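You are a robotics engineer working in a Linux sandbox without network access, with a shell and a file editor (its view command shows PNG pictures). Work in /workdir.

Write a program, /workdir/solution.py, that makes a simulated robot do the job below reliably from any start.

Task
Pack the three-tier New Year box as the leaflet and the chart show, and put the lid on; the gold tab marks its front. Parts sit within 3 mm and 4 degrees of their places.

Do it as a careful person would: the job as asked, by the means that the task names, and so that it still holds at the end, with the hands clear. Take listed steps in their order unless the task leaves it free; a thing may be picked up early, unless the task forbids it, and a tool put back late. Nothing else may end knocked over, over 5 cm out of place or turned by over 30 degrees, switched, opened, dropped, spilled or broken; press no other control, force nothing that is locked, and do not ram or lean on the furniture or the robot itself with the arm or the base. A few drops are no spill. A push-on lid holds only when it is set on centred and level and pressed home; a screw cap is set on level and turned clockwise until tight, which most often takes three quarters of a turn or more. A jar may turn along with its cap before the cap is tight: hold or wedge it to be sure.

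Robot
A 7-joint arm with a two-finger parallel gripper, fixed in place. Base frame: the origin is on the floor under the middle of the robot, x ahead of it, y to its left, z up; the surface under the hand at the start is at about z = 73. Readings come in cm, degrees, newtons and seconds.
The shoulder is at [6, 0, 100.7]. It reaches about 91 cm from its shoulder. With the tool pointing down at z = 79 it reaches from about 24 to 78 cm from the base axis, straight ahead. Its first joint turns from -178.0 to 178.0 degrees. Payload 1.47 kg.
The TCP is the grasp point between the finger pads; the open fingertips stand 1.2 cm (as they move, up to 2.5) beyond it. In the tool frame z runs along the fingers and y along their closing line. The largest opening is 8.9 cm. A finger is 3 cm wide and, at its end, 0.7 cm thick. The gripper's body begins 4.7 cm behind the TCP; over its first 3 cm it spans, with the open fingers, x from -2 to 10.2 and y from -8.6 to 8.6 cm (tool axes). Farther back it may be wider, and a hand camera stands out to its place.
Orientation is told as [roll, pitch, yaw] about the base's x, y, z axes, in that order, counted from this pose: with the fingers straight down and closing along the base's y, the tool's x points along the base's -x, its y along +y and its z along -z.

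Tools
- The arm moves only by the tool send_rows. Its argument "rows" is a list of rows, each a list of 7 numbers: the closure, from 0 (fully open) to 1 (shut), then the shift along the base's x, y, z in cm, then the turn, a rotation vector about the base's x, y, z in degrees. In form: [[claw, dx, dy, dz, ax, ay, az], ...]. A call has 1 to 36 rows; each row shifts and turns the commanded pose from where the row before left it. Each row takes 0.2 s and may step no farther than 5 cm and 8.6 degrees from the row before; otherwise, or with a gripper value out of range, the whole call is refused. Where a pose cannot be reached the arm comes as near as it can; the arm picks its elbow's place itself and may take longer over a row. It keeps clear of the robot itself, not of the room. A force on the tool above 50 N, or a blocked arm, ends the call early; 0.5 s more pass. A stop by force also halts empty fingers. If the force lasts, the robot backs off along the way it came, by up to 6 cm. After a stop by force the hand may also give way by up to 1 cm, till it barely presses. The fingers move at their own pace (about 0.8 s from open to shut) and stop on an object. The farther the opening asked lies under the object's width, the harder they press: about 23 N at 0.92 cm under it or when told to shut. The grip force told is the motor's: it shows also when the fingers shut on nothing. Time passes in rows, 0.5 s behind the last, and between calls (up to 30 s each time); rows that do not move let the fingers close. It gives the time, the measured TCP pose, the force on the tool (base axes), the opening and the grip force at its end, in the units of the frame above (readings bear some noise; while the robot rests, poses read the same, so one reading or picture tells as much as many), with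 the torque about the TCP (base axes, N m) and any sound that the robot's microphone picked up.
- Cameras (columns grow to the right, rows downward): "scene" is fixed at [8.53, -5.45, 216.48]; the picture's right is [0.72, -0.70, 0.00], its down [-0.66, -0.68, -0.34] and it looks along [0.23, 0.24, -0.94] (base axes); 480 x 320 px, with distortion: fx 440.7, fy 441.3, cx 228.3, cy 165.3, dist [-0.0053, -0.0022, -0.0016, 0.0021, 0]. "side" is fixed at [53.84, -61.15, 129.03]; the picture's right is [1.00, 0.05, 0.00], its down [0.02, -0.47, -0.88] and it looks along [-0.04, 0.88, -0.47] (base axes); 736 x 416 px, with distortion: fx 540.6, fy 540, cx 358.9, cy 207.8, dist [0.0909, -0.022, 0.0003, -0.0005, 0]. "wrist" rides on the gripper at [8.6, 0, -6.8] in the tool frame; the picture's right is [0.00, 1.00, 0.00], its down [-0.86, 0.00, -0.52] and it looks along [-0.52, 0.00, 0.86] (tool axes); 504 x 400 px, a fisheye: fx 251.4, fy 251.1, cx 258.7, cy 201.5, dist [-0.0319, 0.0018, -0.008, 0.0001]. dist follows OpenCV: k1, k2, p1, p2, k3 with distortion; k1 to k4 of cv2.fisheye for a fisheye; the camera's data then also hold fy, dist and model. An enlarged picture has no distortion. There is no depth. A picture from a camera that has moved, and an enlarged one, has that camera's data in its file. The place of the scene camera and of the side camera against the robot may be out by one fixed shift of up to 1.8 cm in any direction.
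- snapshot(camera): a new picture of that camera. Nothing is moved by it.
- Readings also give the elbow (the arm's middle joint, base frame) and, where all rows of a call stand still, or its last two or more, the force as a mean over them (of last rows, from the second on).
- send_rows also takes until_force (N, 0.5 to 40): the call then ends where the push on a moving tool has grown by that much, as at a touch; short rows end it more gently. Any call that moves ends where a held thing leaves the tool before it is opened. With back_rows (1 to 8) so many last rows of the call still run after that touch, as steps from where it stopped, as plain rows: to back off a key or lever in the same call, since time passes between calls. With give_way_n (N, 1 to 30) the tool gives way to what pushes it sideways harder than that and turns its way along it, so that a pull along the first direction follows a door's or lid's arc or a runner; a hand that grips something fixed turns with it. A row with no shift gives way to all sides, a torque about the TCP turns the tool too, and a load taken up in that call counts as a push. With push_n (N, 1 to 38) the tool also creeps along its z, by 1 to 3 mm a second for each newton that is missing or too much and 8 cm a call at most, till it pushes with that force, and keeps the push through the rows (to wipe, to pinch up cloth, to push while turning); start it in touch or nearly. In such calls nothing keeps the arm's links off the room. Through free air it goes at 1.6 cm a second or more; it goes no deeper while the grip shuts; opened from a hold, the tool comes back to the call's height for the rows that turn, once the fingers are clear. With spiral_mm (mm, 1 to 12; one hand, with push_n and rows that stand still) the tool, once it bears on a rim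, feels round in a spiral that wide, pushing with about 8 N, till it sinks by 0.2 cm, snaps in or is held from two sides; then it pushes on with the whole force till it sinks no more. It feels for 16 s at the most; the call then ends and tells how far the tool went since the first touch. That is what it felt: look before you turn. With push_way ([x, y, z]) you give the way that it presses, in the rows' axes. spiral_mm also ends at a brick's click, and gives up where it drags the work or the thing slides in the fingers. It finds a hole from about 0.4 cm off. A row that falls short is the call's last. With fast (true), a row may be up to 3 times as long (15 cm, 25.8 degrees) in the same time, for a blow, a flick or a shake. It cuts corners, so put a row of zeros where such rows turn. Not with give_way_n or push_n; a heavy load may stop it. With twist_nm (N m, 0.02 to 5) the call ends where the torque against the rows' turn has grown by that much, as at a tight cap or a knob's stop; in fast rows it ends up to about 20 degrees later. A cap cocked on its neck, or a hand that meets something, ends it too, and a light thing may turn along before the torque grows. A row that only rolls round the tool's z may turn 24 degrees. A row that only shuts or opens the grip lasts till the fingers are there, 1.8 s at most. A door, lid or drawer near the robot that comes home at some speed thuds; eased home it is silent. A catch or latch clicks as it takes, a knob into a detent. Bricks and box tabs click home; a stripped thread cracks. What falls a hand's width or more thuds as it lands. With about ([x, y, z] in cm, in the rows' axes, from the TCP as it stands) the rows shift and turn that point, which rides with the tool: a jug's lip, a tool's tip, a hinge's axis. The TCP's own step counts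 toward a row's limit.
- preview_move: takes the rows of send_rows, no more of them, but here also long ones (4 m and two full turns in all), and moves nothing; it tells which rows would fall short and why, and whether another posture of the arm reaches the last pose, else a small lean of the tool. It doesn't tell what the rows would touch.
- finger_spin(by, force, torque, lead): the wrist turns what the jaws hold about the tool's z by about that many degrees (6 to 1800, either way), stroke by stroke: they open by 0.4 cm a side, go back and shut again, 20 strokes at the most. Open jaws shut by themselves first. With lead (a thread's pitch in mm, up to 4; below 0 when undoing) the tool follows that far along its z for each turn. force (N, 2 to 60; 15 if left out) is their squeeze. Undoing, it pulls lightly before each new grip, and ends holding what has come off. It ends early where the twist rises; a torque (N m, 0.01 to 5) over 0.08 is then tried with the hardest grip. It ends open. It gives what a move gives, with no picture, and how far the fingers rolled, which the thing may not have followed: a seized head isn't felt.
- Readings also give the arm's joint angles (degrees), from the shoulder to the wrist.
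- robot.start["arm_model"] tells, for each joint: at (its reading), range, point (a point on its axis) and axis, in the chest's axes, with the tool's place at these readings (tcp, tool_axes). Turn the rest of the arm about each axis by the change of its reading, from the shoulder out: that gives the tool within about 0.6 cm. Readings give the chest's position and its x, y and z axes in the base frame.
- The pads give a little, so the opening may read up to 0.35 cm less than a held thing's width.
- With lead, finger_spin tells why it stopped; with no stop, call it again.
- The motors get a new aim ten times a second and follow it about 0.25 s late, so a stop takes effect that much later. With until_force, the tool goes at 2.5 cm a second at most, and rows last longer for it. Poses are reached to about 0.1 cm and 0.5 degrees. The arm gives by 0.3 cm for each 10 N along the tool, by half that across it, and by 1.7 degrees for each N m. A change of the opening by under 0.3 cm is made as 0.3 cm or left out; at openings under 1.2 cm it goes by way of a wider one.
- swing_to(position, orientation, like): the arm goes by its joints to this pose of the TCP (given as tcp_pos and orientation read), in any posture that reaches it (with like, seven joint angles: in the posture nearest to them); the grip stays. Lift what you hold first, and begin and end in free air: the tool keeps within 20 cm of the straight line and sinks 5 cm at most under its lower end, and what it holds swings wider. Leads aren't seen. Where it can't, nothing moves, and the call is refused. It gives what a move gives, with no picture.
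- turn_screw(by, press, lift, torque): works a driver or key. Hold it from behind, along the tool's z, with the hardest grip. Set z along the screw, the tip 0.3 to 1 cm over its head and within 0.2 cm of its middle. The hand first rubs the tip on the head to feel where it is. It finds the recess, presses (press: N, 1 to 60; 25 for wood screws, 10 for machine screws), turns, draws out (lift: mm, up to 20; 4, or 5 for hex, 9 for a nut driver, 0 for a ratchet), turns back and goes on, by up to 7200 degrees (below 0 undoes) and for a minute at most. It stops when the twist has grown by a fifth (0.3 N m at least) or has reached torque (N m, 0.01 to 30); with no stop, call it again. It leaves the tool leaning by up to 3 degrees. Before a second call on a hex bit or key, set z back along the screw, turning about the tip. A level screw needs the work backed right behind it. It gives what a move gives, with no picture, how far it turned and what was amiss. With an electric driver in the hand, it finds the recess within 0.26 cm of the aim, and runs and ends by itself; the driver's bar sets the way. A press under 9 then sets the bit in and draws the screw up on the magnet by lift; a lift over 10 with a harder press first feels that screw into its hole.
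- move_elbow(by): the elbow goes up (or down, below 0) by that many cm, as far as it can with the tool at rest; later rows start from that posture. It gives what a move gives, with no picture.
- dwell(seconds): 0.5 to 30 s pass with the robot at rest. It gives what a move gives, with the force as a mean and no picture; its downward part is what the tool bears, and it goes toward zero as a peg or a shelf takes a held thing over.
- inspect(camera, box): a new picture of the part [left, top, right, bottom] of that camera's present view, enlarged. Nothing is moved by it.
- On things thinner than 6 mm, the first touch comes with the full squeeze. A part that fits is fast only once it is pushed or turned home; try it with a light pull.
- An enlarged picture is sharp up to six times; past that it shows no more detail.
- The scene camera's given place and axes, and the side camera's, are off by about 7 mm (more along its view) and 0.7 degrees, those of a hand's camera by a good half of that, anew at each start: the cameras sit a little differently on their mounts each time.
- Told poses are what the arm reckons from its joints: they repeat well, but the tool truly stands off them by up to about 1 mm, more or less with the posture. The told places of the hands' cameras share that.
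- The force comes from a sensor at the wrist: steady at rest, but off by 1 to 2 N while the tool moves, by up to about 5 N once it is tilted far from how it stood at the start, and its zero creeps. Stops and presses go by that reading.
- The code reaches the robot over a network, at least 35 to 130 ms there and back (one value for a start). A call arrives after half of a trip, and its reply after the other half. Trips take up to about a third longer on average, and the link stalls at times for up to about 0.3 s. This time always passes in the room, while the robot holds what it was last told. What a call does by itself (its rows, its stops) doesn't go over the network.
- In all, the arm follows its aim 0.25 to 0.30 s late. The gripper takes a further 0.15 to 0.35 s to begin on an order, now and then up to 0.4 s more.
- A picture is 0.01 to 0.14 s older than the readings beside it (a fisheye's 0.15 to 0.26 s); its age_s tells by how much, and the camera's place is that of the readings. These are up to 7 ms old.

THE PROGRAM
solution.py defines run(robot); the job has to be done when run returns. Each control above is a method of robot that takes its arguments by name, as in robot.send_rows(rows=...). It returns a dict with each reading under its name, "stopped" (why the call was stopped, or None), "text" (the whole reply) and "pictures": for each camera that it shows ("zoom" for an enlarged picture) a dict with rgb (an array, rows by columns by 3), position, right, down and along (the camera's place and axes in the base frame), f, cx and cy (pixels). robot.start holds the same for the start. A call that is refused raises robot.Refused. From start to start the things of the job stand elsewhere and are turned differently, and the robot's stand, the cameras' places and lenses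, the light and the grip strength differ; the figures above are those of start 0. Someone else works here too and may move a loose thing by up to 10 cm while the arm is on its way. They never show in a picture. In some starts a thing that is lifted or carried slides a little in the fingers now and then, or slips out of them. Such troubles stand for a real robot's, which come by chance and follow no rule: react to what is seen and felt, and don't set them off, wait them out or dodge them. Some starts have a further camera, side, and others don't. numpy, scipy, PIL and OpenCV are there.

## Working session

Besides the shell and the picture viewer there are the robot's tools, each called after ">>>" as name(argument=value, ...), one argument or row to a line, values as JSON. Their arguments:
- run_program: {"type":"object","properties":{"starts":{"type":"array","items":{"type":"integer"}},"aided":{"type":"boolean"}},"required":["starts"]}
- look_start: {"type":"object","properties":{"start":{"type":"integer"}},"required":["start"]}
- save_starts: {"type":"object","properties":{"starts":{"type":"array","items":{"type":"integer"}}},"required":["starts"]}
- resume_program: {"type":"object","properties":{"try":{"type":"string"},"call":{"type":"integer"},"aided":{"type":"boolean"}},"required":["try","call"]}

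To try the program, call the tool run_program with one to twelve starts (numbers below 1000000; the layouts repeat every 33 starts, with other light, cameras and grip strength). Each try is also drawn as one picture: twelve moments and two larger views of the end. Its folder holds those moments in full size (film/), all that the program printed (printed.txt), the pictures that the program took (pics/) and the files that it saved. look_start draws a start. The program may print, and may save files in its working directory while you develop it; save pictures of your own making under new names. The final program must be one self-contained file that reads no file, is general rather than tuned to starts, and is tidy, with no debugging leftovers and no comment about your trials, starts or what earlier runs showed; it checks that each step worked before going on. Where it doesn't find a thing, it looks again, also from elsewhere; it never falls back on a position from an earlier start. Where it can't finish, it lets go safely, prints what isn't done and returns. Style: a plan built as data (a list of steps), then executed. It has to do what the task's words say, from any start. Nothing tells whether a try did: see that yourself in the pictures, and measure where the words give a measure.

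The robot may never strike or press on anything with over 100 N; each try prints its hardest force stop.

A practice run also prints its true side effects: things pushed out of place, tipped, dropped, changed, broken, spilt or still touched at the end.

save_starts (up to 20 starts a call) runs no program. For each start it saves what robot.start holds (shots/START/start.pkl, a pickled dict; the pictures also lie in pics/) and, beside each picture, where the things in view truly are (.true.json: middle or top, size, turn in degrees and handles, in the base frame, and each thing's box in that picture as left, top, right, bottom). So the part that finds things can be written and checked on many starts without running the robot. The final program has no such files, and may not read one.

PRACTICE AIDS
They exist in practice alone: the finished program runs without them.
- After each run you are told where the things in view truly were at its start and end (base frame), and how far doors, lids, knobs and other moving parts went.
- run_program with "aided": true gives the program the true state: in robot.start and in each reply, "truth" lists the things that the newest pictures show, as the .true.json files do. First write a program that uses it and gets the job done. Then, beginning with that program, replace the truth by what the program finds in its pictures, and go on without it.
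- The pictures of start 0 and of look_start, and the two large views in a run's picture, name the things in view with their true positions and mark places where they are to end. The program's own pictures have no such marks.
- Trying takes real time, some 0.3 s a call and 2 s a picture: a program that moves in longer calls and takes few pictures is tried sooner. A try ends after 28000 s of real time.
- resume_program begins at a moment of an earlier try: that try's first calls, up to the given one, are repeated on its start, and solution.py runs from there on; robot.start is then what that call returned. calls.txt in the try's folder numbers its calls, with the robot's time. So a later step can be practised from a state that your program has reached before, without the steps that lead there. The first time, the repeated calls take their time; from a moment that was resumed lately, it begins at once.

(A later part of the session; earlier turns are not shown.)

```bash
cd /workdir && cat src/50_room.py src/60_hand.py
```

```text
# ---------------------------------------------------------------- room for the hand

HAND_BLOCKS = [((-3.8, -5.5, -16.0), (3.8, 5.5, -6.5)),
               ((7.0, -1.8, -10.5), (11.5, 1.8, -5.6)),
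               ((3.0, -1.0, -14.0), (8.0, 1.0, -8.5)),
               ((-6.5, -3.0, -14.0), (0.0, 3.0, -9.0)),
               ((-5.0, -5.0, -30.0), (5.0, 5.0, -16.0))]
STRETCH = 64.9
PAPER_LEAN = 29.0
NOTHING = np.zeros((0, 3))
CELL = 3.73  # how far the middles of the compartments lie off the box's
FULL_HEIGHT = BottomTier.level + 2 * Tier.seat


def hand_blocks(gap):
    """The fingers, the space between them and the rest of the hand."""
    return finger_blocks(gap) + [((-1.4, -gap / 2, -4.0), (1.4, gap / 2, fingertip(gap) - 0.2))] + HAND_BLOCKS


def hand_corners(hand, gap):
    return carry(hand, np.concatenate([corners(*block) for block in hand_blocks(gap)]))


def clears_table(hand, gap):
    """Whether a hand pose points downward and keeps its fingers off the table, and its body off the board too."""
    if hand[2, 2] > -0.55:
        return False
    heights = hand_corners(hand, gap)[:, 2] - TABLE
    return heights.min() > 0.15 and heights[-8 * len(HAND_BLOCKS):].min() > 1.4


def can_rest(part, rest, grip):
    """Whether a grip lets the hand set a part down in some turn."""
    return clears_table(frame(UP * TABLE) @ part.lying(rest) @ grip.hand, grip.opening)


def way_out(hand):
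    """The steepest way up along which the fingers slide off a part."""
    way = UP - hand[:3, 1] * hand[2, 1]
    return way / np.linalg.norm(way)


def stretch(hand):
    """How far the wrist is from the shoulder at a hand pose."""
    along, outward = hand[:3, 2], toward(azimuth(hand[:3, 3]))
    outward = outward - along * (outward @ along)
    return np.linalg.norm(hand[:3, 3] - 24.7 * along - 7.6 * outward / np.linalg.norm(outward) - SHOULDER)


def reachable(hand):
    """Whether the arm gets to a hand pose, with some stretch and wrist roll to spare."""
    _, radius, _, roll = polar(hand)[:4]
    return 13.0 < stretch(hand) < STRETCH - 0.8 and radius > 20.0 and abs(roll) + tilt_of(hand) / 2 < 166


def within_reach(hand, spare=0.3):
    """The pose, drawn in toward the shoulder if it is too far out."""
    while stretch(hand) > STRETCH - spare and apart(hand[:3, 3], SHOULDER) > 30:
        hand = shifted(hand, -toward(azimuth(hand[:3, 3])) * 0.25)
    return hand


def overlook(angle, radius):
    """A hand pose high over the table whose camera looks down near a place given from the shoulder."""
    return from_polar(np.r_[angle, np.clip(radius - 3, 34, 60), 108, 0, lean_toward(0, 26)])


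def over(position):
    return overlook(azimuth(position), apart(position, SHOULDER))


class Scene:
    """The parts as they were last seen, and the room that they leave."""

    def __init__(self):
        self.parts = {}
        self.packed = []
        self.papers = []
        self.spread = None
        self.blocked = []

    @property
    def top_tier(self):
        return [part for part in self.packed if isinstance(part, Tier)][-1]

    def others(self, part):
        return [other for other in self.parts.values() if other is not part and other.pose is not None]

    def covered(self):
        return self.packed[:self.packed.index(self.top_tier)]

    def loose(self):
        return [part for part in self.parts.values() if part not in self.packed]

    def twins(self, part):
        """The dividers in the rack that may take the turn of a like one, unless that lies in the box."""
        inside = np.abs(carry(np.linalg.inv(self.top_tier.pose), part.hull())[:, :2]).max(1) < 7.3
        like = [other for other in self.loose() if other is not part and type(other) is type(part) and not other.strayed]
        return like if isinstance(part, Divider) and not inside.any() else []

    def swap(self, part, twin):
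        """Lets two like parts take each other's turn."""
        part.name, twin.name, part.strayed = twin.name, part.name, True
        self.parts[part.name], self.parts[twin.name] = part, twin

    def height(self, without=None):
        return max([BottomTier.level] + [part.hull()[:, 2].max() for part in self.others(without)])

    def depth(self, points, without, floor, near=2.0):
        """How far points lie under a floor, or under the top of any other part near them."""
        tops = [np.where(part.distance_to(points) < near, part.hull()[:, 2].max(), floor) for part in self.others(without)]
        return np.max(tops + [0 * points[..., 2] + floor], axis=0) - points[..., 2]

    def move_box(self, pose):
        """Takes a new pose of the top tier; all that is packed goes along."""
        change = pose @ np.linalg.inv(self.top_tier.pose)
        for part in self.packed:
            part.pose = change @ part.pose

    def place_papers(self, back):
        """The leaflet and the chart lean back behind the hindmost parts, roughly across a direction."""
        for angle in (back - 8, back + 8):
            foot = max((part.hull() @ toward(angle)).max() for part in self.parts.values()) + 1.5
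            normal = turn(lean_toward(angle, -PAPER_LEAN)) @ toward(angle)
            self.papers.append((normal, normal @ (toward(angle) * foot + UP * TABLE)))

    def in_papers(self, points):
        """How deep some points reach into the space where the papers may stand."""
        return max([0.0] + [(points @ normal).max() - offset for normal, offset in self.papers])

    def obstacles(self, without, box_height=None):
        """Points all over the other parts; with box_height, as they will be once the box has grown to that."""
        points = [carry(part.pose, skin(part.blocks)) for part in self.others(without)]
        if box_height:
            tier = self.top_tier
            points.append(carry(tier.pose, skin([((-7.8, -7.8, 0), (7.8, 7.8, box_height - tier.position[2]))])))
        return np.concatenate(points)

    def cost(self, hand, opening, obstacles):
        """How awkward a hand pose is; infinite where it can't be had."""
        if not clears_table(hand, opening) or not reachable(hand):
            return math.inf
        room = clearance(obstacles, hand, hand_blocks(opening), 1.2)
        failures = sum(apart(hand[:3, 3], old[:3, 3]) < 2 and abs(hand[:3, 1] @ old[:3, 1]) > 0.85 for old in self.blocked)
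        strain = (polar(hand)[3] / 100) ** 2 + tilt_of(hand) / 30 + 3 * abs(hand[2, 1])
        return math.inf if room < 0.2 or failures > 1 else 2 * (1.2 - room) + self.in_papers(hand_corners(hand, opening)) + strain + 3 * failures

    def lookout(self, part, hand, opening):
        """A pose over a grip to look at the part from; farther back, where there is room for that."""
        up = max(5.0, 1.2 + part.hull()[:, 2].max() - hand_corners(hand, opening)[:, 2].min())
        above, obstacles = within_reach(shifted(hand, UP * up)), self.obstacles(part)
        poses = [within_reach(backed(above, part.step_back * share), 0.9) for share in (0.5, 1.0)]
        return poses[1] if part.step_back and all(self.cost(pose, opening, obstacles) < math.inf for pose in poses) else above

    def table_under(self, points):
        """How far points lie inside the area over which the parts were spread, and so on the table."""
        sides = ConvexHull(self.spread[:, :2]).equations
        return -(points[..., :2] @ sides[:, :2].T + sides[:, 2]).max(-1)

    def leaning_places(self, part, rest):
        """Poses in which a part that can't stand in some turn leans on a wall of the top tier, from inside."""
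        feet = [frame(yaw=side) @ frame((x, 6.68, -Tier.depth), turn((-4, 0, 0))) for side in range(0, 360, 90) for x in (-3.7, 3.7)]
        return [turned(self.top_tier.pose @ foot, yaw) @ part.lying(rest) for foot in feet for yaw in (0, 180)]

    def touches(self, part, obstacles):
        """Hand poses whose shut fingertips rest on a part, best first."""
        hands = [frame(spot, yaw=heading) @ pinch((0, 0, 0), 0.0, 0.0, 0.0, pitch).hand
                 for spot in part.top_spots() for heading in range(0, 360, 15) for pitch in (0, 20, -20)]
        costs = [self.cost(hand, 0.0, obstacles) + 0.1 * apart(hand[:3, 3], part.middle) for hand in hands]
        return [hands[index] for index in np.argsort(costs) if costs[index] < math.inf]

    def way_to_drag(self, part):
        """The touch that drags a part to the nearest pose in which it can be gripped, and that pose, if there is one."""
        obstacles, body = self.obstacles(part), part.hull(pose=frame())
        touches, headings = self.touches(part, obstacles), yaw_of(part.pose) + np.arange(0, 360, 10)
        half, walls = np.maximum(np.ptp(body, axis=0) / 2 * 0.85 - 0.5, 0.33), obstacles[obstacles[:, 2] > part.hull()[:, 2].min() + 0.6]
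        core, least = [(body.mean(0) - half, body.mean(0) + half)], min(0.8, self.table_under(part.middle))
        for length in np.arange(1.5, 17, 1.5) if touches else ():
            headings = [heading for heading in headings if self.table_under(part.middle + toward(heading) * length) >= least
                        and clearance(walls, shifted(part.pose, toward(heading) * length + 0.45 * UP), core, 1.0) > 0]
            ways = [(way[0], heading) for heading in headings
                    for way in self.ways_to_grip(part, part.rough_grips, obstacles, shifted(part.pose, toward(heading) * length))[:1]]
            for (_, heading), touch in itertools.product(sorted(ways), touches[:40]):
                if all(self.cost(shifted(touch, toward(heading) * far), 0.0, obstacles) < math.inf for far in np.arange(length, 0, -3)):
                    return touch, shifted(part.pose, toward(heading) * length)
        return None

    def way_to_nudge(self, part, goal):
        """The touch that drags a part to a goal near by, on the spot that has farthest to go, and the goal."""
        obstacles, change = self.obstacles(part), goal @ np.linalg.inv(part.pose)
        touches = [touch for touch in self.touches(part, obstacles) if self.cost(change @ touch, 0.0, obstacles) < math.inf]
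        return (max(touches, key=lambda touch: round(apart((change @ touch)[:3, 3], touch[:3, 3]) * 3)), goal) if touches else None

    def cell_of(self, part):
        """The middle of the compartment that a cup has fallen into, if it has."""
        x, y, _ = carry(np.linalg.inv(self.top_tier.pose), part.middle)
        if isinstance(part, Cup) and max(abs(x), abs(y)) < 7.3:
            return self.top_tier.pose @ frame((math.copysign(CELL, x), math.copysign(CELL, y), Cup.seat))
        return None

    def centred(self, cup, cell):
        """A cup's pose when moved to the middle of a compartment, leaning along a diagonal if at all."""
        yaw = 0 if abs(cup.pose[2, 2]) > 0.98 else wrap(yaw_of(cell) + 45 - bearing(cup.pose[:3, 2]), 90)
        return frame((*cell[:2, 3], cup.middle[2]), yaw=yaw) @ frame(-cup.middle) @ cup.pose

    def ways_out_of(self, cell, cup):
        """Like ways_to_grip, for a cup in a compartment. The fingers only just fit into two of its corners."""
        ways = []
        for hand in (turned(cell, yaw) @ cup.snug_grip.hand for yaw in range(45, 360, 90)):
            x, y, _ = (cup.middle - cell[:3, 3]) @ hand[:3, :3]
            if abs(x) < 0.8 and abs(y) < 0.22 and abs(cup.pose[:3, 2] @ hand[:3, 1]) < 0.2 and cup.middle[2] < cell[2, 3] + 0.5:
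                grip = replace(cup.snug_grip, hand=np.linalg.inv(cup.pose) @ hand)
                ways.append((self.cost(hand, grip.opening, NOTHING) + 10 * abs(y), grip, cup.pose))
        return [way for way in ways if way[0] < math.inf]

    def place_taken(self, part):
        """The one of its places in the top tier that a part lies at, or near enough to be dragged to, if any."""
        place = min(part.places, key=lambda place: angle_between(self.top_tier.pose @ place, part.pose))
        off = np.linalg.inv(self.top_tier.pose @ place) @ part.pose
        reach = (2.2, 2.2, 0.7) if part.perches else part.tolerance
        return place if part.upright(off) and (np.abs(off[:3, 3]) < reach).all() and (part.perches or abs(yaw_of(off)) < 4) else None

    def handy(self, part, pose):
        """Whether a part at a pose stands upright and can be gripped for packing, even once the box has grown."""
        return part.upright(pose) and bool(self.ways_to_grip(part, part.grips, self.obstacles(part, FULL_HEIGHT), pose))

    def ways_to_grip(self, part, grips, obstacles, pose=None):
        """Cost, grip and the part's pose as that grip takes it, for all that can be had, best first."""
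        stances = [turned(part.pose if pose is None else pose, yaw) for yaw in range(0, 360, part.period)]
        ways = [(grip.cost + self.cost(stance @ grip.hand, grip.opening, obstacles), grip, stance)
                for grip in grips for stance in stances]
        return sorted((way for way in ways if way[0] < math.inf), key=lambda way: way[0])
# ---------------------------------------------------------------- moving about

CUP_TOP = TABLE + 4.7


def hump(heights, slope=3.5):
    """Heights along a way, no lower than the given ones or their neighbours, that rise once and fall once."""
    heights = ndimage.maximum_filter1d(heights, 3)
    heights = np.minimum(np.maximum.accumulate(heights), np.maximum.accumulate(heights[::-1])[::-1])
    steps = np.arange(len(heights))
    return (heights - slope * np.abs(steps - steps[:, None])).max(1)


class Hand:
    """Takes the hand, and what it holds, about the scene."""

    def __init__(self, robot, scene):
        self.robot, self.scene = robot, scene
        self.arm = Arm(robot)
        self.camera = Camera(robot, self.arm)
        self.held = self.in_hand = self.grip = None

    @property
    def pose(self):
        return self.arm.pose

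    def body(self, hand):
        """The corners of the hand and of what it holds, at a hand pose."""
        points = hand_corners(hand, self.arm.gap)
        return np.r_[points, self.held.hull(pose=hand @ self.in_hand)] if self.held else points

    def follow(self, poses, **options):
        """Goes through the poses and keeps track of the held part. Tells whether it got through unstopped."""
        through = self.arm.follow(poses, **options)
        if self.held:
            part, before = self.held, self.held.position
            part.pose = self.pose @ self.in_hand
            if abs(self.arm.gap - self.grip.width) > 0.25:
                back = before - part.position
                self.held, part.pose = None, shifted(part.pose, back * 4 / max(4, np.linalg.norm(back)))
                raise Dropped(f"the {part.name} slipped out of the fingers")
        return through

    def go(self, poses):
        if not self.follow(poses):
            raise Stuck(f"the arm {self.arm.stopped}")
        if np.linalg.norm(self.pose[:3, 3] - poses[-1][:3, 3]) > 0.6:
            raise Stuck("the arm fell short of its goal")

    def slide(self, goal, pace=1.5):
        self.go(self.arm.line(goal, pace))

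    def rise(self, by, pace=1.0, way=UP):
        self.follow(self.arm.line(within_reach(shifted(self.pose, way * by)), pace))

    def height_over(self, goal, way=UP):
        return (self.pose[:3, 3] - goal[:3, 3]) @ way

    def lower(self, goal, pace, force, way=UP):
        """Comes straight down on a goal until it is there or feels something. Tells how high over it it stopped."""
        start = shifted(goal, way * max(0.0, self.height_over(goal, way)))
        self.follow([start] + self.arm.line(goal, pace, start), until_force=force)
        return self.height_over(goal, way)

    def feel(self, goal, pace, force=2.5):
        """Goes gently to a goal. Tells whether it felt nothing on the way."""
        return self.follow(self.arm.line(goal, pace), until_force=force)

    def settle(self, goal, leeway, friction=0.0):
        """Lowers the held part to a goal, tapping round it if it stops short. Tells whether it got there."""
        for tap in range(7):
            aim = shifted(goal, toward(137.5 * tap) * 0.045 * math.sqrt(tap) - UP * 0.5)
            height = self.lower(aim, self.held.pace, 3.0) - 0.5
            if height > leeway and friction:
                height = self.lower(aim, self.held.pace, friction) - 0.5
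            if height < leeway:
                return True
            self.rise(0.5, 0.5)
        return False

    def safe_heights(self, poses):
        """The height at which the hand passes over everything, for each of some poses. A load is carried low."""
        points = skin(hand_blocks(self.arm.gap), 2.0)
        if self.held:
            points = np.r_[points, carry(self.in_hand, skin(self.held.blocks, 2.0))]
        floor = CUP_TOP if self.held else self.scene.height() + 1.3
        depths = self.scene.depth(np.array([carry(pose, points) for pose in poses]), self.held, floor)
        return np.array([pose[2, 3] for pose in poses]) + depths.max(1) + 1.2

    def lift_clear(self):
        self.follow(self.arm.line(within_reach(raised(self.pose, self.safe_heights([self.pose])[0])), 2.0))

    def travel(self, goal):
        """Up, across and down to a hand pose."""
        if apart(goal[:3, 3], self.pose[:3, 3]) < 1.0 and angle_between(goal, self.pose) < 3:
            return self.slide(goal)
        if not self.held and abs(self.arm.joints[2]) > 45:
            self.square_up()
        path = [self.pose] + self.arm.arc(goal, 3.0 if self.held else 4.0)
        if self.held:
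            path = [shifted(pose, UP * (min(self.pose[2, 3], goal[2, 3]) - pose[2, 3])) for pose in path]
        heights = hump(self.safe_heights(path))
        heights[[0, -1]] = np.maximum(heights[[0, -1]], (self.pose[2, 3], goal[2, 3]))
        path = [self.off_papers(within_reach(raised(pose, height))) for pose, height in zip(path, heights)]
        self.go(self.arm.line(path[0], 2.0) + path[1:] + self.arm.line(goal, 2.0, path[-1]))

    def off_papers(self, hand):
        depth = self.scene.in_papers(self.body(hand))
        return shifted(hand, -self.scene.papers[0][0] * (1, 1, 0) * depth) if depth else hand

    def square_up(self):
        self.lift_clear()
        try:
            self.arm.square_up()
        except self.robot.Refused:
            pass

    def look(self, pose, points=None):
        """A picture from a hand pose, enlarged round the points if there are any."""
        try:
            self.travel(pose)
        except Stuck:
            if self.held:
                raise
            self.square_up()
            self.travel(pose)
        return self.camera.wide() if points is None else self.camera.close(points)

    def take(self, part, grip):
        """Picks a part up, after a last look from straight over the grip."""
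        self.arm.set_opening(grip.opening)
        lookout = self.scene.lookout(part, part.pose @ grip.hand, grip.opening)
        pose, support = part.refine(self.look(lookout, part.hull(1.2)))
        if support < part.sure:
            raise NotThere(f"the {part.name} is not where it was")
        part.pose = part.stood = pose
        goal = pose @ grip.hand
        way = way_out(goal)
        start = shifted(goal, way * self.height_over(goal, way))
        if apart(start[:3, 3], self.pose[:3, 3]) > 0.5:
            self.slide(within_reach(start))
        if self.lower(goal, 0.35, 4.0, way) > 0.5:
            self.scene.blocked.append(goal)
            raise Trouble(f"the fingers met something beside the {part.name}")
        if grip.gropes:
            self.lower(shifted(goal, -way * 1.2), 0.08, 3.0, way)
            self.rise(0.2, 0.1)
        self.arm.move_fingers(grip.width - 0.7)
        if abs(self.arm.gap - grip.width) > 0.25:
            self.scene.blocked.append(goal)
            raise NotThere(f"the fingers did not get hold of the {part.name}")
        self.held, self.grip, self.in_hand = part, grip, np.linalg.inv(self.pose) @ pose
        self.in_hand[1, 3] -= (self.in_hand @ grip.hand)[1, 3]
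        self.rise(4.5, 0.75, way)

    def drag(self, part, touch, goal):
        """Slides a part to a goal under the shut fingertips."""
        self.arm.set_opening(0.0)
        self.travel(within_reach(shifted(touch, UP * 4)))
        if self.lower(shifted(touch, UP), 0.3, 3.0) > 0.3 or self.lower(shifted(touch, -1.2 * UP), 0.07, 2.0) < 0.1:
            self.scene.blocked.append(touch)
            raise NotThere(f"the fingertips did not come down on the {part.name}")
        self.follow(self.arm.line(goal @ np.linalg.inv(part.pose) @ self.pose, 0.3), push_n=3.0)
        part.pose = part.stood = goal
        self.rise(4.0)

    def holding(self, pose):
        """The hand pose that puts the held part at a pose."""
        return pose @ np.linalg.inv(self.in_hand)

    def see_held(self, view):
        """Measures how the held part sits in the fingers."""
        part = self.held
        pose, support = fit(part, [view], part.pose, part.play)
        if support > 0.45:
            part.pose, self.in_hand = pose, np.linalg.inv(view.hand) @ pose

    def give_up(self):
        """Lowers what the hand holds until it rests on something, and lets go."""
        with contextlib.suppress(Trouble):
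            if self.held:
                self.lower(shifted(self.pose, UP * (TABLE - self.held.hull()[:, 2].min())), 0.3, 3.0)
        self.let_go(self.arm.gap + 1.0, self.scene.height() + 1.0)

    def let_go(self, opening, height):
        """Opens and draws the fingertips up to a height."""
        self.held = None
        self.arm.move_fingers(opening)
        self.rise(max(1.0, height - self.body(self.pose)[:, 2].min()))
```

```bash
cd /workdir && cat src/70_finder.py src/90_plan.py
```

```text
# ---------------------------------------------------------------- finding the parts


def nearest_views(views, place):
    return sorted(views, key=lambda view: apart(view.eye, place))[:3]


class Finder:
    """Looks for the parts and enters them in the scene."""

    def __init__(self, hand):
        self.hand, self.scene = hand, hand.scene
        self.views, self.as_found, self.surveys = [], [], 0
        self.random = np.random.default_rng(0)

    def survey(self):
        """Pictures of the whole table, from other places each time."""
        shift = (0, 9, -7)[self.surveys % 3]
        places = [(angle, 63) for angle in np.linspace(-45, 90, 7)] + [(angle, 41) for angle in np.linspace(90, -45, 6)]
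        self.views = [self.hand.look(overlook(angle + shift, radius)) for angle, radius in places]
        self.surveys += 1
        return self.views

    def candidates(self, kind, views, count):
        """The likeliest poses of a kind of part, away from the parts that are known."""
        eyes = np.array([view.eye for view in views])
        middle = (eyes.min(0) + eyes.max(0)) / 2
        sheet = Sheet(frame((*middle[:2], kind.level)), np.ptp(eyes, axis=0).max() / 2 + 36, 0.25)
        allowed = np.any([sheet.distance_from(eye) < 32 for eye in eyes], axis=0) & (sheet.distance_from(SHOULDER) > 18)
        breadth = np.abs(kind("").hull(pose=frame())[:, :2]).min()
        for part in self.scene.others(None):
            allowed &= part.distance_to(sheet.points) > 0.7 * breadth
        layers = kind.layers(sheet.laid_out(views), sheet.cell)
        return [pose for _, pose in sheet.best_places(layers, kind.stencil, kind.yaws, allowed, count, 1.7 * breadth)]

    def checked(self, kind, guesses):
        """Those of the guesses that a close look bears out, each as a part with the picture of it."""
        for guess in guesses:
            part = kind("", guess)
            view = self.hand.look(over(part.position), part.hull(1.5))
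            part.pose, support = part.measure([view])
            if support >= kind.sure and all(other.distance_to(part.position) > 1 for other in self.scene.others(None)):
                yield part, view

    def find_box(self):
        """Finds the footed tier and its front, and calibrates the camera on it."""
        for _ in range(4):
            views, tiers = self.survey(), []
            for guess in self.candidates(Tier, views, 3):
                tiers.append(fit(Tier(""), nearest_views(views, guess[:3, 3]), shifted(guess, UP * 0.4),
                                 (1, 1, 1.5, 0, 0, 5), (1.0, 0.6, 0.3, 0.2)))
            pose, _ = max(tiers, key=lambda tier: (tier[1] > 0.4, tier[0][2, 3]))
            box = BottomTier("bottom tier", frame((*pose[:2, 3], BottomTier.level), yaw=yaw_of(pose)))
            views = [self.hand.look(pose, box.hull(1.5)) for pose in self.poses_round(box)]
            if calibrate(self.hand.camera, box, views) > 0.75 and box.face_front(views) > 0.3:
                self.scene.parts[box.name] = box
                self.scene.packed.append(box)
                return
            self.hand.camera.error = np.zeros(6)
        raise Missing("the bottom tier with its gold tab was not found")

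    @staticmethod
    def poses_round(box):
        """For each side of the box, a hand pose over its middle and one that shows that side's foot."""
        angle, poses = azimuth(box.position), []
        for roll in sorted(wrap(angle - yaw_of(box.pose) - side) for side in (0, 90, 180, 270)):
            heading = angle - np.clip(roll, -135, 135)
            outside = box.position + toward(angle - roll) * 13.5 - toward(heading) * 8.65
            poses += [hand_at(box.position + UP * 7, heading), hand_at(outside + UP * 15, heading)]
        return [within_reach(pose) for pose in poses]

    def find(self, parts, near=None):
        """Finds some parts, first round a place if one is given, then all over the table."""
        for part in parts:
            part.pose, part.strayed = None, False
        for attempt in range(4):
            views = self.survey() if attempt else self.views if near is None else [self.hand.look(over(near))]
            for kind in (Tier, Lid, Rack, Tray, Cup):
                missing = [part for part in parts if type(part) is kind and part.pose is None]
                if missing and kind is Cup:
                    self.find_cups(missing, views)
                elif missing:
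                    for part, (found, _) in zip(missing, self.checked(kind, self.candidates(kind, views, len(missing) + 2))):
                        part.pose = found.pose
            if near is None:
                self.scene.spread = np.concatenate([part.hull() for part in self.scene.others(None)])
            for part in parts:
                if part.pose is None and part.falls:
                    self.search(part, self.likely_places(part, views, near, attempt))
            if all(part.pose is not None for part in parts):
                return
        raise Missing("not found: " + ", ".join(part.name for part in parts if part.pose is None))

    def remember(self, rack):
        """Keeps the survey, less the rack. A divider looks like the table and the board, so only new edges tell of one."""
        self.as_found = [view.without(np.r_[rack.hull(), rack.hull() + 2.6 * UP]) for view in self.views]

    def still_stands(self, part):
        """Looks whether a divider stands upright where it last did. There only its top may show well."""
        if not isinstance(part, Divider) or not part.upright(part.stood):
            return False
        part.pose, views = part.stood, self.views_round(part.stood[:3, 3], part.half + 3)
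        pose, support = part.measure(views)
        part.pose = part.right_way_round(pose, views) if part.strayed else pose
        return support > Divider.sure

    def find_near(self, part, place):
        if not self.still_stands(part):
            self.find([part], place)

    def confirm(self, part):
        """Measures a part that has just been set down or dragged. One that stands on end shows too little from above."""
        if np.ptp(part.hull()[:, 2]) < 7:
            self.find_near(part, part.middle)

    def likely_places(self, part, views, near, attempt):
        """Where, and how far round, to search for a part that was not found standing upright."""
        if near is not None:
            yield near, 12
        if part.perches:
            yield from ((pose[:3, 3], 3) for pose in self.candidates(type(part), views, 3 + attempt))
        if near is not None:
            places = [near + toward(angle + 20 * attempt) * (12 + 3 * attempt) for angle in range(0, 360, 60)]
            yield from ((place, 10) for place in places if self.scene.table_under(place) > -7)

    def search(self, part, places):
        """Searches round some places for a part in any attitude, until a match leaves no doubt, and takes the best.

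        A match counts for less where the fingers have failed."""
        best = TELLING
        for place, reach in places:
            score, pose = self.locate(part, place, reach)
            score *= 0.8 ** sum(distance_to(part.hull(pose=pose), hand[:3, 3]) < 2 for hand in self.scene.blocked)
            if score > best:
                best, part.pose, part.strayed = score, pose, True
            if best > 1.25 * TELLING:
                break

    def locate(self, part, place, reach):
        """The score and pose of a part's best match round a place; if it is any good, from a closer look."""
        size = np.linalg.norm(np.ptp(part.hull(pose=frame()), axis=0)) / 2
        seeds = [] if part.stood is None else jiggled(np.array([part.stood] * 2000), 0.3, 3, self.random)
        for _ in range(2):
            views = self.views_round(place, min(reach, 7) + size)
            poses = np.array([*self.scattered(part, place, reach), *seeds])
            pose, score = likeliest(part.shape(), poses, *self.evidence(part, place, views), self.random)
            if score < 0.75 * TELLING:
                return 0.0, pose
            place, reach, seeds = part.hull(pose=pose).mean(0), size / 2, jiggled(np.array([pose] * 2000), 0.2, 2, self.random)
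        return score, part.sharpened(pose, views)

    def wood_tones(self, place):
        """The tones of the well-lit table round a place."""
        sheet = Sheet(frame((*place[:2], TABLE)), 30, 0.5)
        seen = tones(sheet.laid_out(nearest_views(self.views, place)))[self.scene.table_under(sheet.points) > -2]
        seen = seen[(seen[:, 1] < 0.5) & (seen[:, 2] > 0.15)]
        return np.median(seen[seen[:, 0] >= np.median(seen[:, 0])], axis=0)

    def evidence(self, part, place, views):
        """What some views of a place may show of a part, what the first survey showed there, and the relief there."""
        for other in self.scene.others(part):
            if other.falls == part.falls and other.rough_grips and other not in self.scene.covered():
                views = [view.without(other.hull(0.1 - 0.4 * other.perches)) for view in views]
        near = [other for other in self.scene.others(part) if other.distance_to(place) < 25]
        wood = self.wood_tones(place)
        earlier = nearest_views(self.as_found, place) if isinstance(part, Divider) else []
        return ([Evidence(view, place, wood, near) for view in views], [Evidence(view, place, wood, []) for view in earlier],
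                Relief(near, place))

    def scattered(self, part, place, reach):
        """Poses at random in which a part may have come to lie round a place, on the table or on other parts."""
        random, count = self.random, round(17000 * reach)
        poses = np.array([part.lying(fall) for fall in part.falls])[random.integers(len(part.falls), size=count)]
        leans = random.normal(0, 18, (count, 3)) * (random.random((count, 1)) < 0.6)
        poses[:, :3] = turn(leans) @ turn(UP * random.uniform(0, 360, (count, 1))) @ poses[:, :3]
        spots = place + random.normal(0, reach / 2, (count, 3))
        spots[:, 2] = TABLE
        ground = TABLE + self.scene.depth(spots, part, TABLE + 1, 5.0) * random.uniform(-0.3, 1, count).clip(0)
        spots[:, 2] = ground - (poses[:, 2, :3] @ part.hull(pose=frame()).T).min(1) - poses[:, 2, 3]
        poses[:, :3, 3] += spots
        return poses

    def views_round(self, place, reach):
        """Pictures of a place and of what is within reach of it, from three sides."""
        angle, radius = azimuth(place), apart(place, SHOULDER)
        points = [place + point for point in ring(reach, 0, 45)] + [(*place[:2], TABLE)]
        swing = math.degrees(12 / radius)
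        self.hand.arm.set_opening(WIDEST)
        return [self.hand.look(overlook(angle + side * swing, radius + out), points) for side, out in ((-1, -2), (0, -15), (1, -2))]

    def find_cups(self, missing, views):
        """Looks at likely places until the missing cups are among those seen. Others seen there have been moved."""
        loose = [part for part in self.scene.loose() if isinstance(part, Cup)]
        poses, costs, pairs = [], [], []
        for cup, view in self.checked(Cup, self.candidates(Cup, views, len(missing) + 8)):
            if any(apart(cup.position, pose[:3, 3]) < 3 for pose in poses):
                continue
            unlike = cup.unlikeness(view)
            poses.append(cup.pose)
            costs.append([min(unlike[part.name], 1.0) for part in loose])
            pairs = [(loose[column], poses[row], costs[row][column]) for row, column in zip(*linear_sum_assignment(costs))]
            if all(any(part is found and cost < 0.55 for found, _, cost in pairs) for part in missing):
                break
        for part, pose, cost in pairs:
            if cost < (0.75 if part in missing else 0.4):
                part.pose = pose

    def spare_places(self, part, rest):
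        """Level, empty places for a part in some turn, each with how busy it looks.

        They are well within reach and among the other parts, so that they are on the table."""
        *half, height = part.hull(pose=part.lying(rest)).max(0)
        if height > 30 * min(half):
            return [(0.0, pose) for pose in self.scene.leaning_places(part, rest)]
        sheet = Sheet(frame((*SHOULDER[:2], TABLE + 0.5)), 72, 0.25)
        oblong, radius = max(half) > 3.5, sheet.distance_from(SHOULDER)
        allowed = (self.scene.table_under(sheet.points) > max(half) + 1) & (radius > 34) & (radius < 62)
        room = np.min([other.distance_to(sheet.points) for other in self.scene.others(part)], axis=0)
        busy = slopes(sheet.laid_out(self.views), sheet.cell, 0.3)[0] + 0.2 * (room < 1.5) + 50 * (room == 0)

        def footprint(x, y):
            beyond = np.hypot(np.maximum(abs(x) - half[0], 0), np.maximum(abs(y) - half[1], 0)) if oblong else np.hypot(x, y) - 2.5
            return [-mean_over(beyond < 1.5)]

        places = sheet.best_places([busy], footprint, range(0, 180, 15) if oblong else (0,), allowed, 20, 4.0)
        return [(-score, turned(shifted(pose, -0.5 * UP), yaw) @ part.lying(rest))
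                for score, pose in places if score > -0.5 for yaw in range(0, 360, 180 if oblong else 30)]
# ---------------------------------------------------------------- the plan

# Places are in the box as seen from the gold tab: x to the right, y to the back.
LEFT, RIGHT, FRONT, BACK = -CELL, CELL, -CELL, CELL
DIAGONAL = 45

PLAN = [
    ("find the parts", Packer.find_parts, ()),
    ("bottom tier: divider from left to right", Packer.pack, ("first lower divider", 0, 0, 0)),
    ("bottom tier: divider from front to back", Packer.pack, ("first crossing divider", 0, 0, 90)),
    ("bottom tier: taro", Packer.pack, ("taro", LEFT, BACK, DIAGONAL)),
    ("bottom tier: carrot", Packer.pack, ("carrot", RIGHT, BACK, DIAGONAL)),
    ("bottom tier: lotus root", Packer.pack, ("lotus root", LEFT, FRONT, DIAGONAL)),
    ("bottom tier: kelp roll", Packer.pack, ("kelp roll", RIGHT, FRONT, DIAGONAL)),
    ("bottom tier: check", Packer.check_tier, ()),
    ("make room round the box", Packer.clear_round_box, ()),
    ("middle tier on", Packer.pack, ("middle tier",)),
    ("middle tier: divider from left to right", Packer.pack, ("second lower divider", 0, 0, 0)),
    ("middle tier: divider from front to back", Packer.pack, ("second crossing divider", 0, 0, 90)),
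    ("middle tier: black beans", Packer.pack, ("black bean", LEFT, BACK, DIAGONAL)),
    ("middle tier: chestnuts", Packer.pack, ("chestnut", RIGHT, BACK, DIAGONAL)),
    ("middle tier: green beans", Packer.pack, ("green bean", LEFT, FRONT, DIAGONAL)),
    ("middle tier: salmon roe", Packer.pack, ("salmon roe", RIGHT, FRONT, DIAGONAL)),
    ("middle tier: check", Packer.check_tier, ()),
    ("top tier on", Packer.pack, ("top tier",)),
    ("top tier: divider from left to right", Packer.pack, ("third lower divider", 0, 0, 0)),
    ("top tier: short divider in the front half", Packer.pack, ("short divider", 0, -3.2, -90)),
    ("top tier: prawns", Packer.pack, ("prawn tray", 0, BACK, 0)),
    ("top tier: fish cake", Packer.pack, ("fish cake", LEFT, FRONT, DIAGONAL)),
    ("top tier: egg roll", Packer.pack, ("egg roll", RIGHT, FRONT, DIAGONAL)),
    ("top tier: check", Packer.check_tier, ()),
    ("lid on", Packer.pack, ("lid",)),
]


def run(robot):
    packer = Packer(robot)
    for index, (title, action, details) in enumerate(PLAN):
        try:
            action(packer, *details)
        except Trouble as trouble:
            print(f"Stopped: {trouble}. Not done: " + "; ".join(title for title, _, _ in PLAN[index:]))
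            break
        print("done:", title)
    try:
        packer.free_hand()
    except Trouble:
        packer.hand.give_up()
```

```bash
cd /workdir && cat src/80_packer.py
```

```text
# ---------------------------------------------------------------- packing

MOVES = 12  # how many moves a part may need to get to its place


class Packer:
    """Carries out the steps of the plan."""

    def __init__(self, robot):
        self.scene = Scene()
        self.hand = Hand(robot, self.scene)
        self.finder = Finder(self.hand)

    def find_parts(self):
        self.hand.square_up()
        self.finder.find_box()
        rack = Rack("rack")
        parts = [Tier("middle tier"), Tier("top tier"), Lid("lid"), rack, Tray("prawn tray")] + [Cup(food) for food in Cup.foods]
        self.scene.parts.update({part.name: part for part in parts})
        self.finder.find(parts)
        self.scene.parts.update({part.name: part for part in rack.dividers()})
        self.finder.remember(rack)
        self.scene.place_papers(yaw_of(rack.pose) + 90)

    def clear_round_box(self):
        """Brings out what would be out of the hand's reach beside the grown box."""
        for part in self.scene.loose():
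            if part.perches and not self.scene.handy(part, part.pose):
                self.keep_trying(part, self.bring_out)

    def pack(self, name, x=0.0, y=0.0, yaw=0.0):
        part = self.scene.parts[name]
        part.places = [frame((x, y, part.seat), yaw=yaw + extra) for extra in range(0, 360, max(part.period, 90))]
        try:
            self.keep_trying(part, self.put_in)
        except HemmedIn:
            if not self.scene.twins(part):
                raise
            self.scene.swap(part, self.scene.twins(part)[-1])
            return self.pack(name, x, y, yaw)
        self.scene.packed.append(part)

    def check_tier(self):
        """Checks that the food in the top tier still sits at its places, and puts right what doesn't."""
        packed = self.scene.packed
        for part in [part for part in packed if part.perches and part not in self.scene.covered()]:
            packed.remove(part)
            self.keep_trying(part, self.put_in)
            packed.append(part)

    def keep_trying(self, part, action):
        """Does something with a part; after a trouble it frees the hand, finds the part if it is lost, and starts anew."""
        troubles, lost_at = [], None
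        while len(troubles) < 12 and all(troubles.count(trouble) < 4 for trouble in troubles):
            try:
                if troubles:
                    self.free_hand()
                if lost_at is not None:
                    self.find_again(part, lost_at)
                    lost_at = None
                return action(part)
            except (Missing, HemmedIn):
                raise
            except Trouble as trouble:
                print(f"{part.name}: {trouble}")
                troubles.append(str(trouble))
                if isinstance(trouble, NotThere):
                    lost_at = part.middle
        raise Trouble(troubles[-1])

    def find_again(self, part, place):
        self.finder.find_near(part, place)
        part.sure = part.fairly_sure if apart(part.middle, place) < 1.0 else type(part).sure

    def free_hand(self):
        """Puts down what the hand holds, where it came from if it stood well there, and draws the hand up."""
        hand, part = self.hand, self.hand.held
        if not part:
            hand.let_go(hand.arm.gap + 0.6, self.scene.height() + 1.0)
        elif part.strayed or isinstance(part, Divider):
            self.set_down(self.next_stand(part, [(0, hand.grip, part.pose)])[2])
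        else:
            self.set_down(part.stood)

    def examine(self, part):
        """Measures a small part's height and lean from two sides."""
        obstacles = self.scene.obstacles(part)
        ways = self.scene.ways_to_grip(part, part.grips, obstacles) or self.scene.ways_to_grip(part, part.rough_grips, obstacles)
        if not ways:
            raise NotThere(f"there is no room to grip the {part.name}")
        _, grip, stance = ways[0]
        heading = heading_and_lean(stance @ grip.hand)[0]
        sides = [within_reach(hand_at(part.position + UP * up, heading + yaw), 0.9) for up in (12, 17, 22) for yaw in (90, -90)]
        side = min(sides, key=lambda hand: self.scene.cost(hand, grip.opening, obstacles) + 0.3 * hand[2, 3])
        self.hand.arm.set_opening(grip.opening)
        views = [self.hand.look(hand, part.hull(1.5)) for hand in (side, within_reach(shifted(stance @ grip.hand, UP * 7)))]
        pose, support = part.measure(views)
        if support < 0.8 * part.sure:
            raise NotThere(f"the {part.name} is not where it was")
        part.pose = levelled(pose, part.aslant)

    def set_down(self, pose):
        """Stands the held part at a place on the table or on the board."""
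        hand, part = self.hand, self.hand.held
        goal = hand.holding(pose)
        hand.travel(within_reach(shifted(goal, UP * 5.5)))
        if not hand.settle(goal, 2.2):
            hand.lower(goal, 0.2, 3.0)
        hand.let_go(hand.grip.width + 1.2, part.hull()[:, 2].max() + 1.0)
        part.pose = part.stood = levelled(part.pose, part.rights)
        part.strayed |= isinstance(part, Divider)

    def leads_on(self, part, pose, better_rests, obstacles):
        """Whether a part set down at a pose is handy there, or can be taken on to a better rest."""
        pose = levelled(pose, part.rights)
        if part.upright(pose):
            return self.scene.handy(part, pose)
        grips = [grip for grip in part.rough_grips if any(can_rest(part, rest, grip) for rest in better_rests)]
        return bool(self.scene.ways_to_grip(part, grips, obstacles, pose))

    def next_stand(self, part, ways):
        """The one of some ways to grip a part, and the spare place, that bring it nearest to being handy."""
        scene, obstacles = self.scene, self.scene.obstacles(part)
        ways = sorted({id(way[1]): way for way in reversed(ways)}.values(), key=lambda way: way[0])
        for rank, rests in enumerate(part.rests):
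            options = []
            for rest in rests:
                usable = [way for way in ways if can_rest(part, rest, way[1])][:6]
                for busy, place in self.finder.spare_places(part, rest) if usable else ():
                    options.append(min(((cost + 30 * busy + scene.cost(place @ grip.hand, grip.opening, obstacles), grip, stance, place)
                                        for cost, grip, stance in usable), key=lambda option: option[0]))
            for cost, grip, stance, place in sorted(options, key=lambda option: option[0])[:60]:
                if cost < math.inf and self.leads_on(part, place, sum(part.rests[:rank], []), obstacles):
                    return grip, stance, place
        raise Trouble(f"there is no spare place for the {part.name}")

    def drag(self, part, way):
        if not way:
            raise HemmedIn(f"there is no room to grip the {part.name}")
        self.hand.drag(part, *way)

    def is_ready(self, part, box_height=None):
        """Whether a part can be gripped for packing as it stands."""
        if part.perches and not part.strayed:
            self.examine(part)
        ways = part.upright(part.pose) and self.scene.ways_to_grip(part, part.grips, self.scene.obstacles(part, box_height))
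        return bool(ways) or not part.rough_grips

    def improve(self, part):
        """Takes a part that is far off, hemmed in, aslant or fallen over one move toward standing upright at a spare place."""
        scene, cell = self.scene, self.scene.cell_of(part)
        ways = scene.ways_to_grip(part, part.rough_grips, scene.obstacles(part)) or cell is not None and scene.ways_out_of(cell, part)
        if ways:
            grip, part.pose, place = self.next_stand(part, ways)
            self.hand.take(part, grip)
            self.set_down(place)
        elif scene.twins(part) and scene.parts["rack"].distance_to(part.middle) == 0:
            raise HemmedIn(f"the {part.name} lies between its neighbours")
        else:
            self.drag(part, scene.way_to_drag(part) if cell is None else scene.way_to_nudge(part, scene.centred(part, cell)))
        if part.strayed or not ways:
            self.finder.confirm(part)

    def bring_out(self, part):
        for _ in range(MOVES):
            if self.is_ready(part, FULL_HEIGHT):
                return
            self.improve(part)
        raise Trouble(f"the {part.name} does not stand up")

    def put_in(self, part):
        """Brings a part to its place in the top tier, from wherever it lies, and checks that it sits there."""
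        for _ in range(MOVES):
            place = self.scene.place_taken(part)
            if place is not None:
                if self.sits_right(part, place):
                    return
                if not part.perches:
                    raise NotThere(f"the {part.name} does not sit right")
                self.drag(part, self.scene.way_to_nudge(part, part.turned_like(self.scene.top_tier.pose @ place)))
            elif self.is_ready(part):
                self.carry_in(part)
            else:
                self.improve(part)
        raise Trouble(f"the {part.name} does not come to its place")

    def carry_in(self, part):
        scene, tier = self.scene, self.scene.top_tier
        options = []
        for cost, grip, stance in scene.ways_to_grip(part, part.grips, scene.obstacles(part))[:12]:
            hands = [(tier.pose @ place @ part.slant @ grip.hand, place) for place in part.places]
            options += [(cost + scene.cost(hand, part.parting, NOTHING), grip, stance, place) for hand, place in hands]
        cost, grip, stance, place = min(options, key=lambda option: option[0], default=(math.inf,) * 4)
        if cost == math.inf:
            raise NotThere(f"there is no way to grip the {part.name}")
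        part.pose = stance
        self.hand.take(part, grip)
        self.insert(part, place)
        part.pose = part.stood = tier.pose @ place
        part.strayed = False

    def goal(self, place):
        """The hand pose in which the held part is at its place."""
        return self.hand.holding(self.scene.top_tier.pose @ place @ self.hand.held.slant)

    def hovering(self, place):
        goal = self.goal(place)
        return shifted(goal, UP * (self.scene.top_tier.position[2] + 1.2 - self.hand.body(goal)[:, 2].min()))

    def see_box(self, view):
        """Measures the top tier anew. Tells whether it is about where it was."""
        tier = self.scene.top_tier
        level = BottomTier.level + Tier.seat * (sum(isinstance(part, Tier) for part in self.scene.packed) - 1)
        guess = frame((*tier.position[:2], level), yaw=yaw_of(tier.pose))
        pose, support = best_of(fit(tier, [view], guess, (0.4, 0.4, 0, 0, 0, 2), (reach, reach / 2, 0.15, 0.08)) for reach in (0.25, 0.6))
        if support > 0.5:
            self.scene.move_box(pose)
        return support > 0.5

    def aim(self, part, place):
        """Hovers over the box and measures it and the held part in one picture. Tells whether the box was there."""
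        view = self.hand.look(backed(self.hovering(place), part.aside))
        if part.play:
            self.hand.see_held(view)
        return self.see_box(view.without(part.hull(0.15)))

    def seek_box(self):
        """Finds the box again after it has been shifted, looking past what the hand holds."""
        tier, hand, views = self.scene.top_tier, self.hand, []
        for roll in (-70, 70, 0):
            heading = azimuth(tier.position) - roll
            view = hand.look(within_reach(hand_at(tier.position + UP * 16, heading)))
            views.append(view.without(hand.held.hull(0.3)) if hand.held else view)
        guess = tier.matched(views, tier.pose, 12, range(-42, 43, 3))[1]
        pose, support = fit(tier, views, guess, (0.6, 0.6, 0, 0, 0, 4))
        if support < 0.5:
            raise Trouble("the box is not where it was")
        self.scene.move_box(pose)

    def lead_in(self, divider, place):
        """A divider fits so closely that one end goes in first and feels for the wall. Tells whether it got past the rim."""
        hand = self.hand

        def tipped(x, up=4.15, pitch=7):
            return self.goal(place @ divider.tipped(x, up, pitch))

        hand.slide(tipped(-0.35, 6.1), 1.0)
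        if not hand.feel(tipped(-0.35), 0.2) or hand.feel(tipped(0.45), 0.04):
            return False
        hand.in_hand = hand.in_hand @ frame((self.ahead(hand.pose, tipped(0.0), place), 0, 0))
        return hand.feel(tipped(0.04, pitch=0), 0.15, 6.0)

    def ahead(self, hand, other, place):
        """How far one hand pose lies behind another, along the x axis of a place."""
        return (other[:3, 3] - hand[:3, 3]) @ (self.scene.top_tier.pose @ place)[:3, 0]

    def insert(self, part, place):
        hand = self.hand
        for attempt in range(4):
            if not self.aim(part, place):
                self.seek_box()
                continue
            led_in = self.lead_in(part, place) if isinstance(part, Divider) else hand.follow(hand.arm.line(self.hovering(place), 1.0))
            if led_in and hand.settle(self.goal(place), part.leeway, part.friction):
                break
            hand.slide(raised(hand.pose, self.hovering(place)[2, 3]), 0.5)
        else:
            raise Trouble(f"the {part.name} does not go in")
        if part.press:
            hand.lower(shifted(hand.pose, -UP * 0.8), 0.1, part.press)
        hand.let_go(part.parting, max(self.scene.top_tier.position[2], part.hull()[:, 2].max()) + 1.0)

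    def sits_right(self, part, place):
        """Checks by eye, from up to three sides, whether a part sits at its place. Raises NotThere if it isn't seen."""
        hand, tier, sightings = self.hand, self.scene.top_tier, []
        height, expected = max(tier.position[2], part.position[2]) + 9, part.pose
        for heading in azimuth(part.position) + np.array([0, -60, 60]):
            view = hand.look(within_reach(hand_at((*(expected[:3, 3] - 3 * toward(heading))[:2], height), heading)))
            part.pose = expected
            if not part.aside:
                self.see_box(view)
                view = hand.camera.close(part.hull(1.2))
            pose, support = part.refine(view)
            off = np.linalg.inv(tier.pose @ place) @ pose
            sightings.append((support, pose))
            if support > 0.8 * part.sure and part.fits(off):
                part.pose = turned(pose, -yaw_of(place)) if isinstance(part, Tier) else pose
                return True
        support, part.pose = max(sightings, key=lambda sighting: sighting[0])
        if support < 0.8 * part.sure:
            raise NotThere(f"the {part.name} is not at its place")
        return False
```

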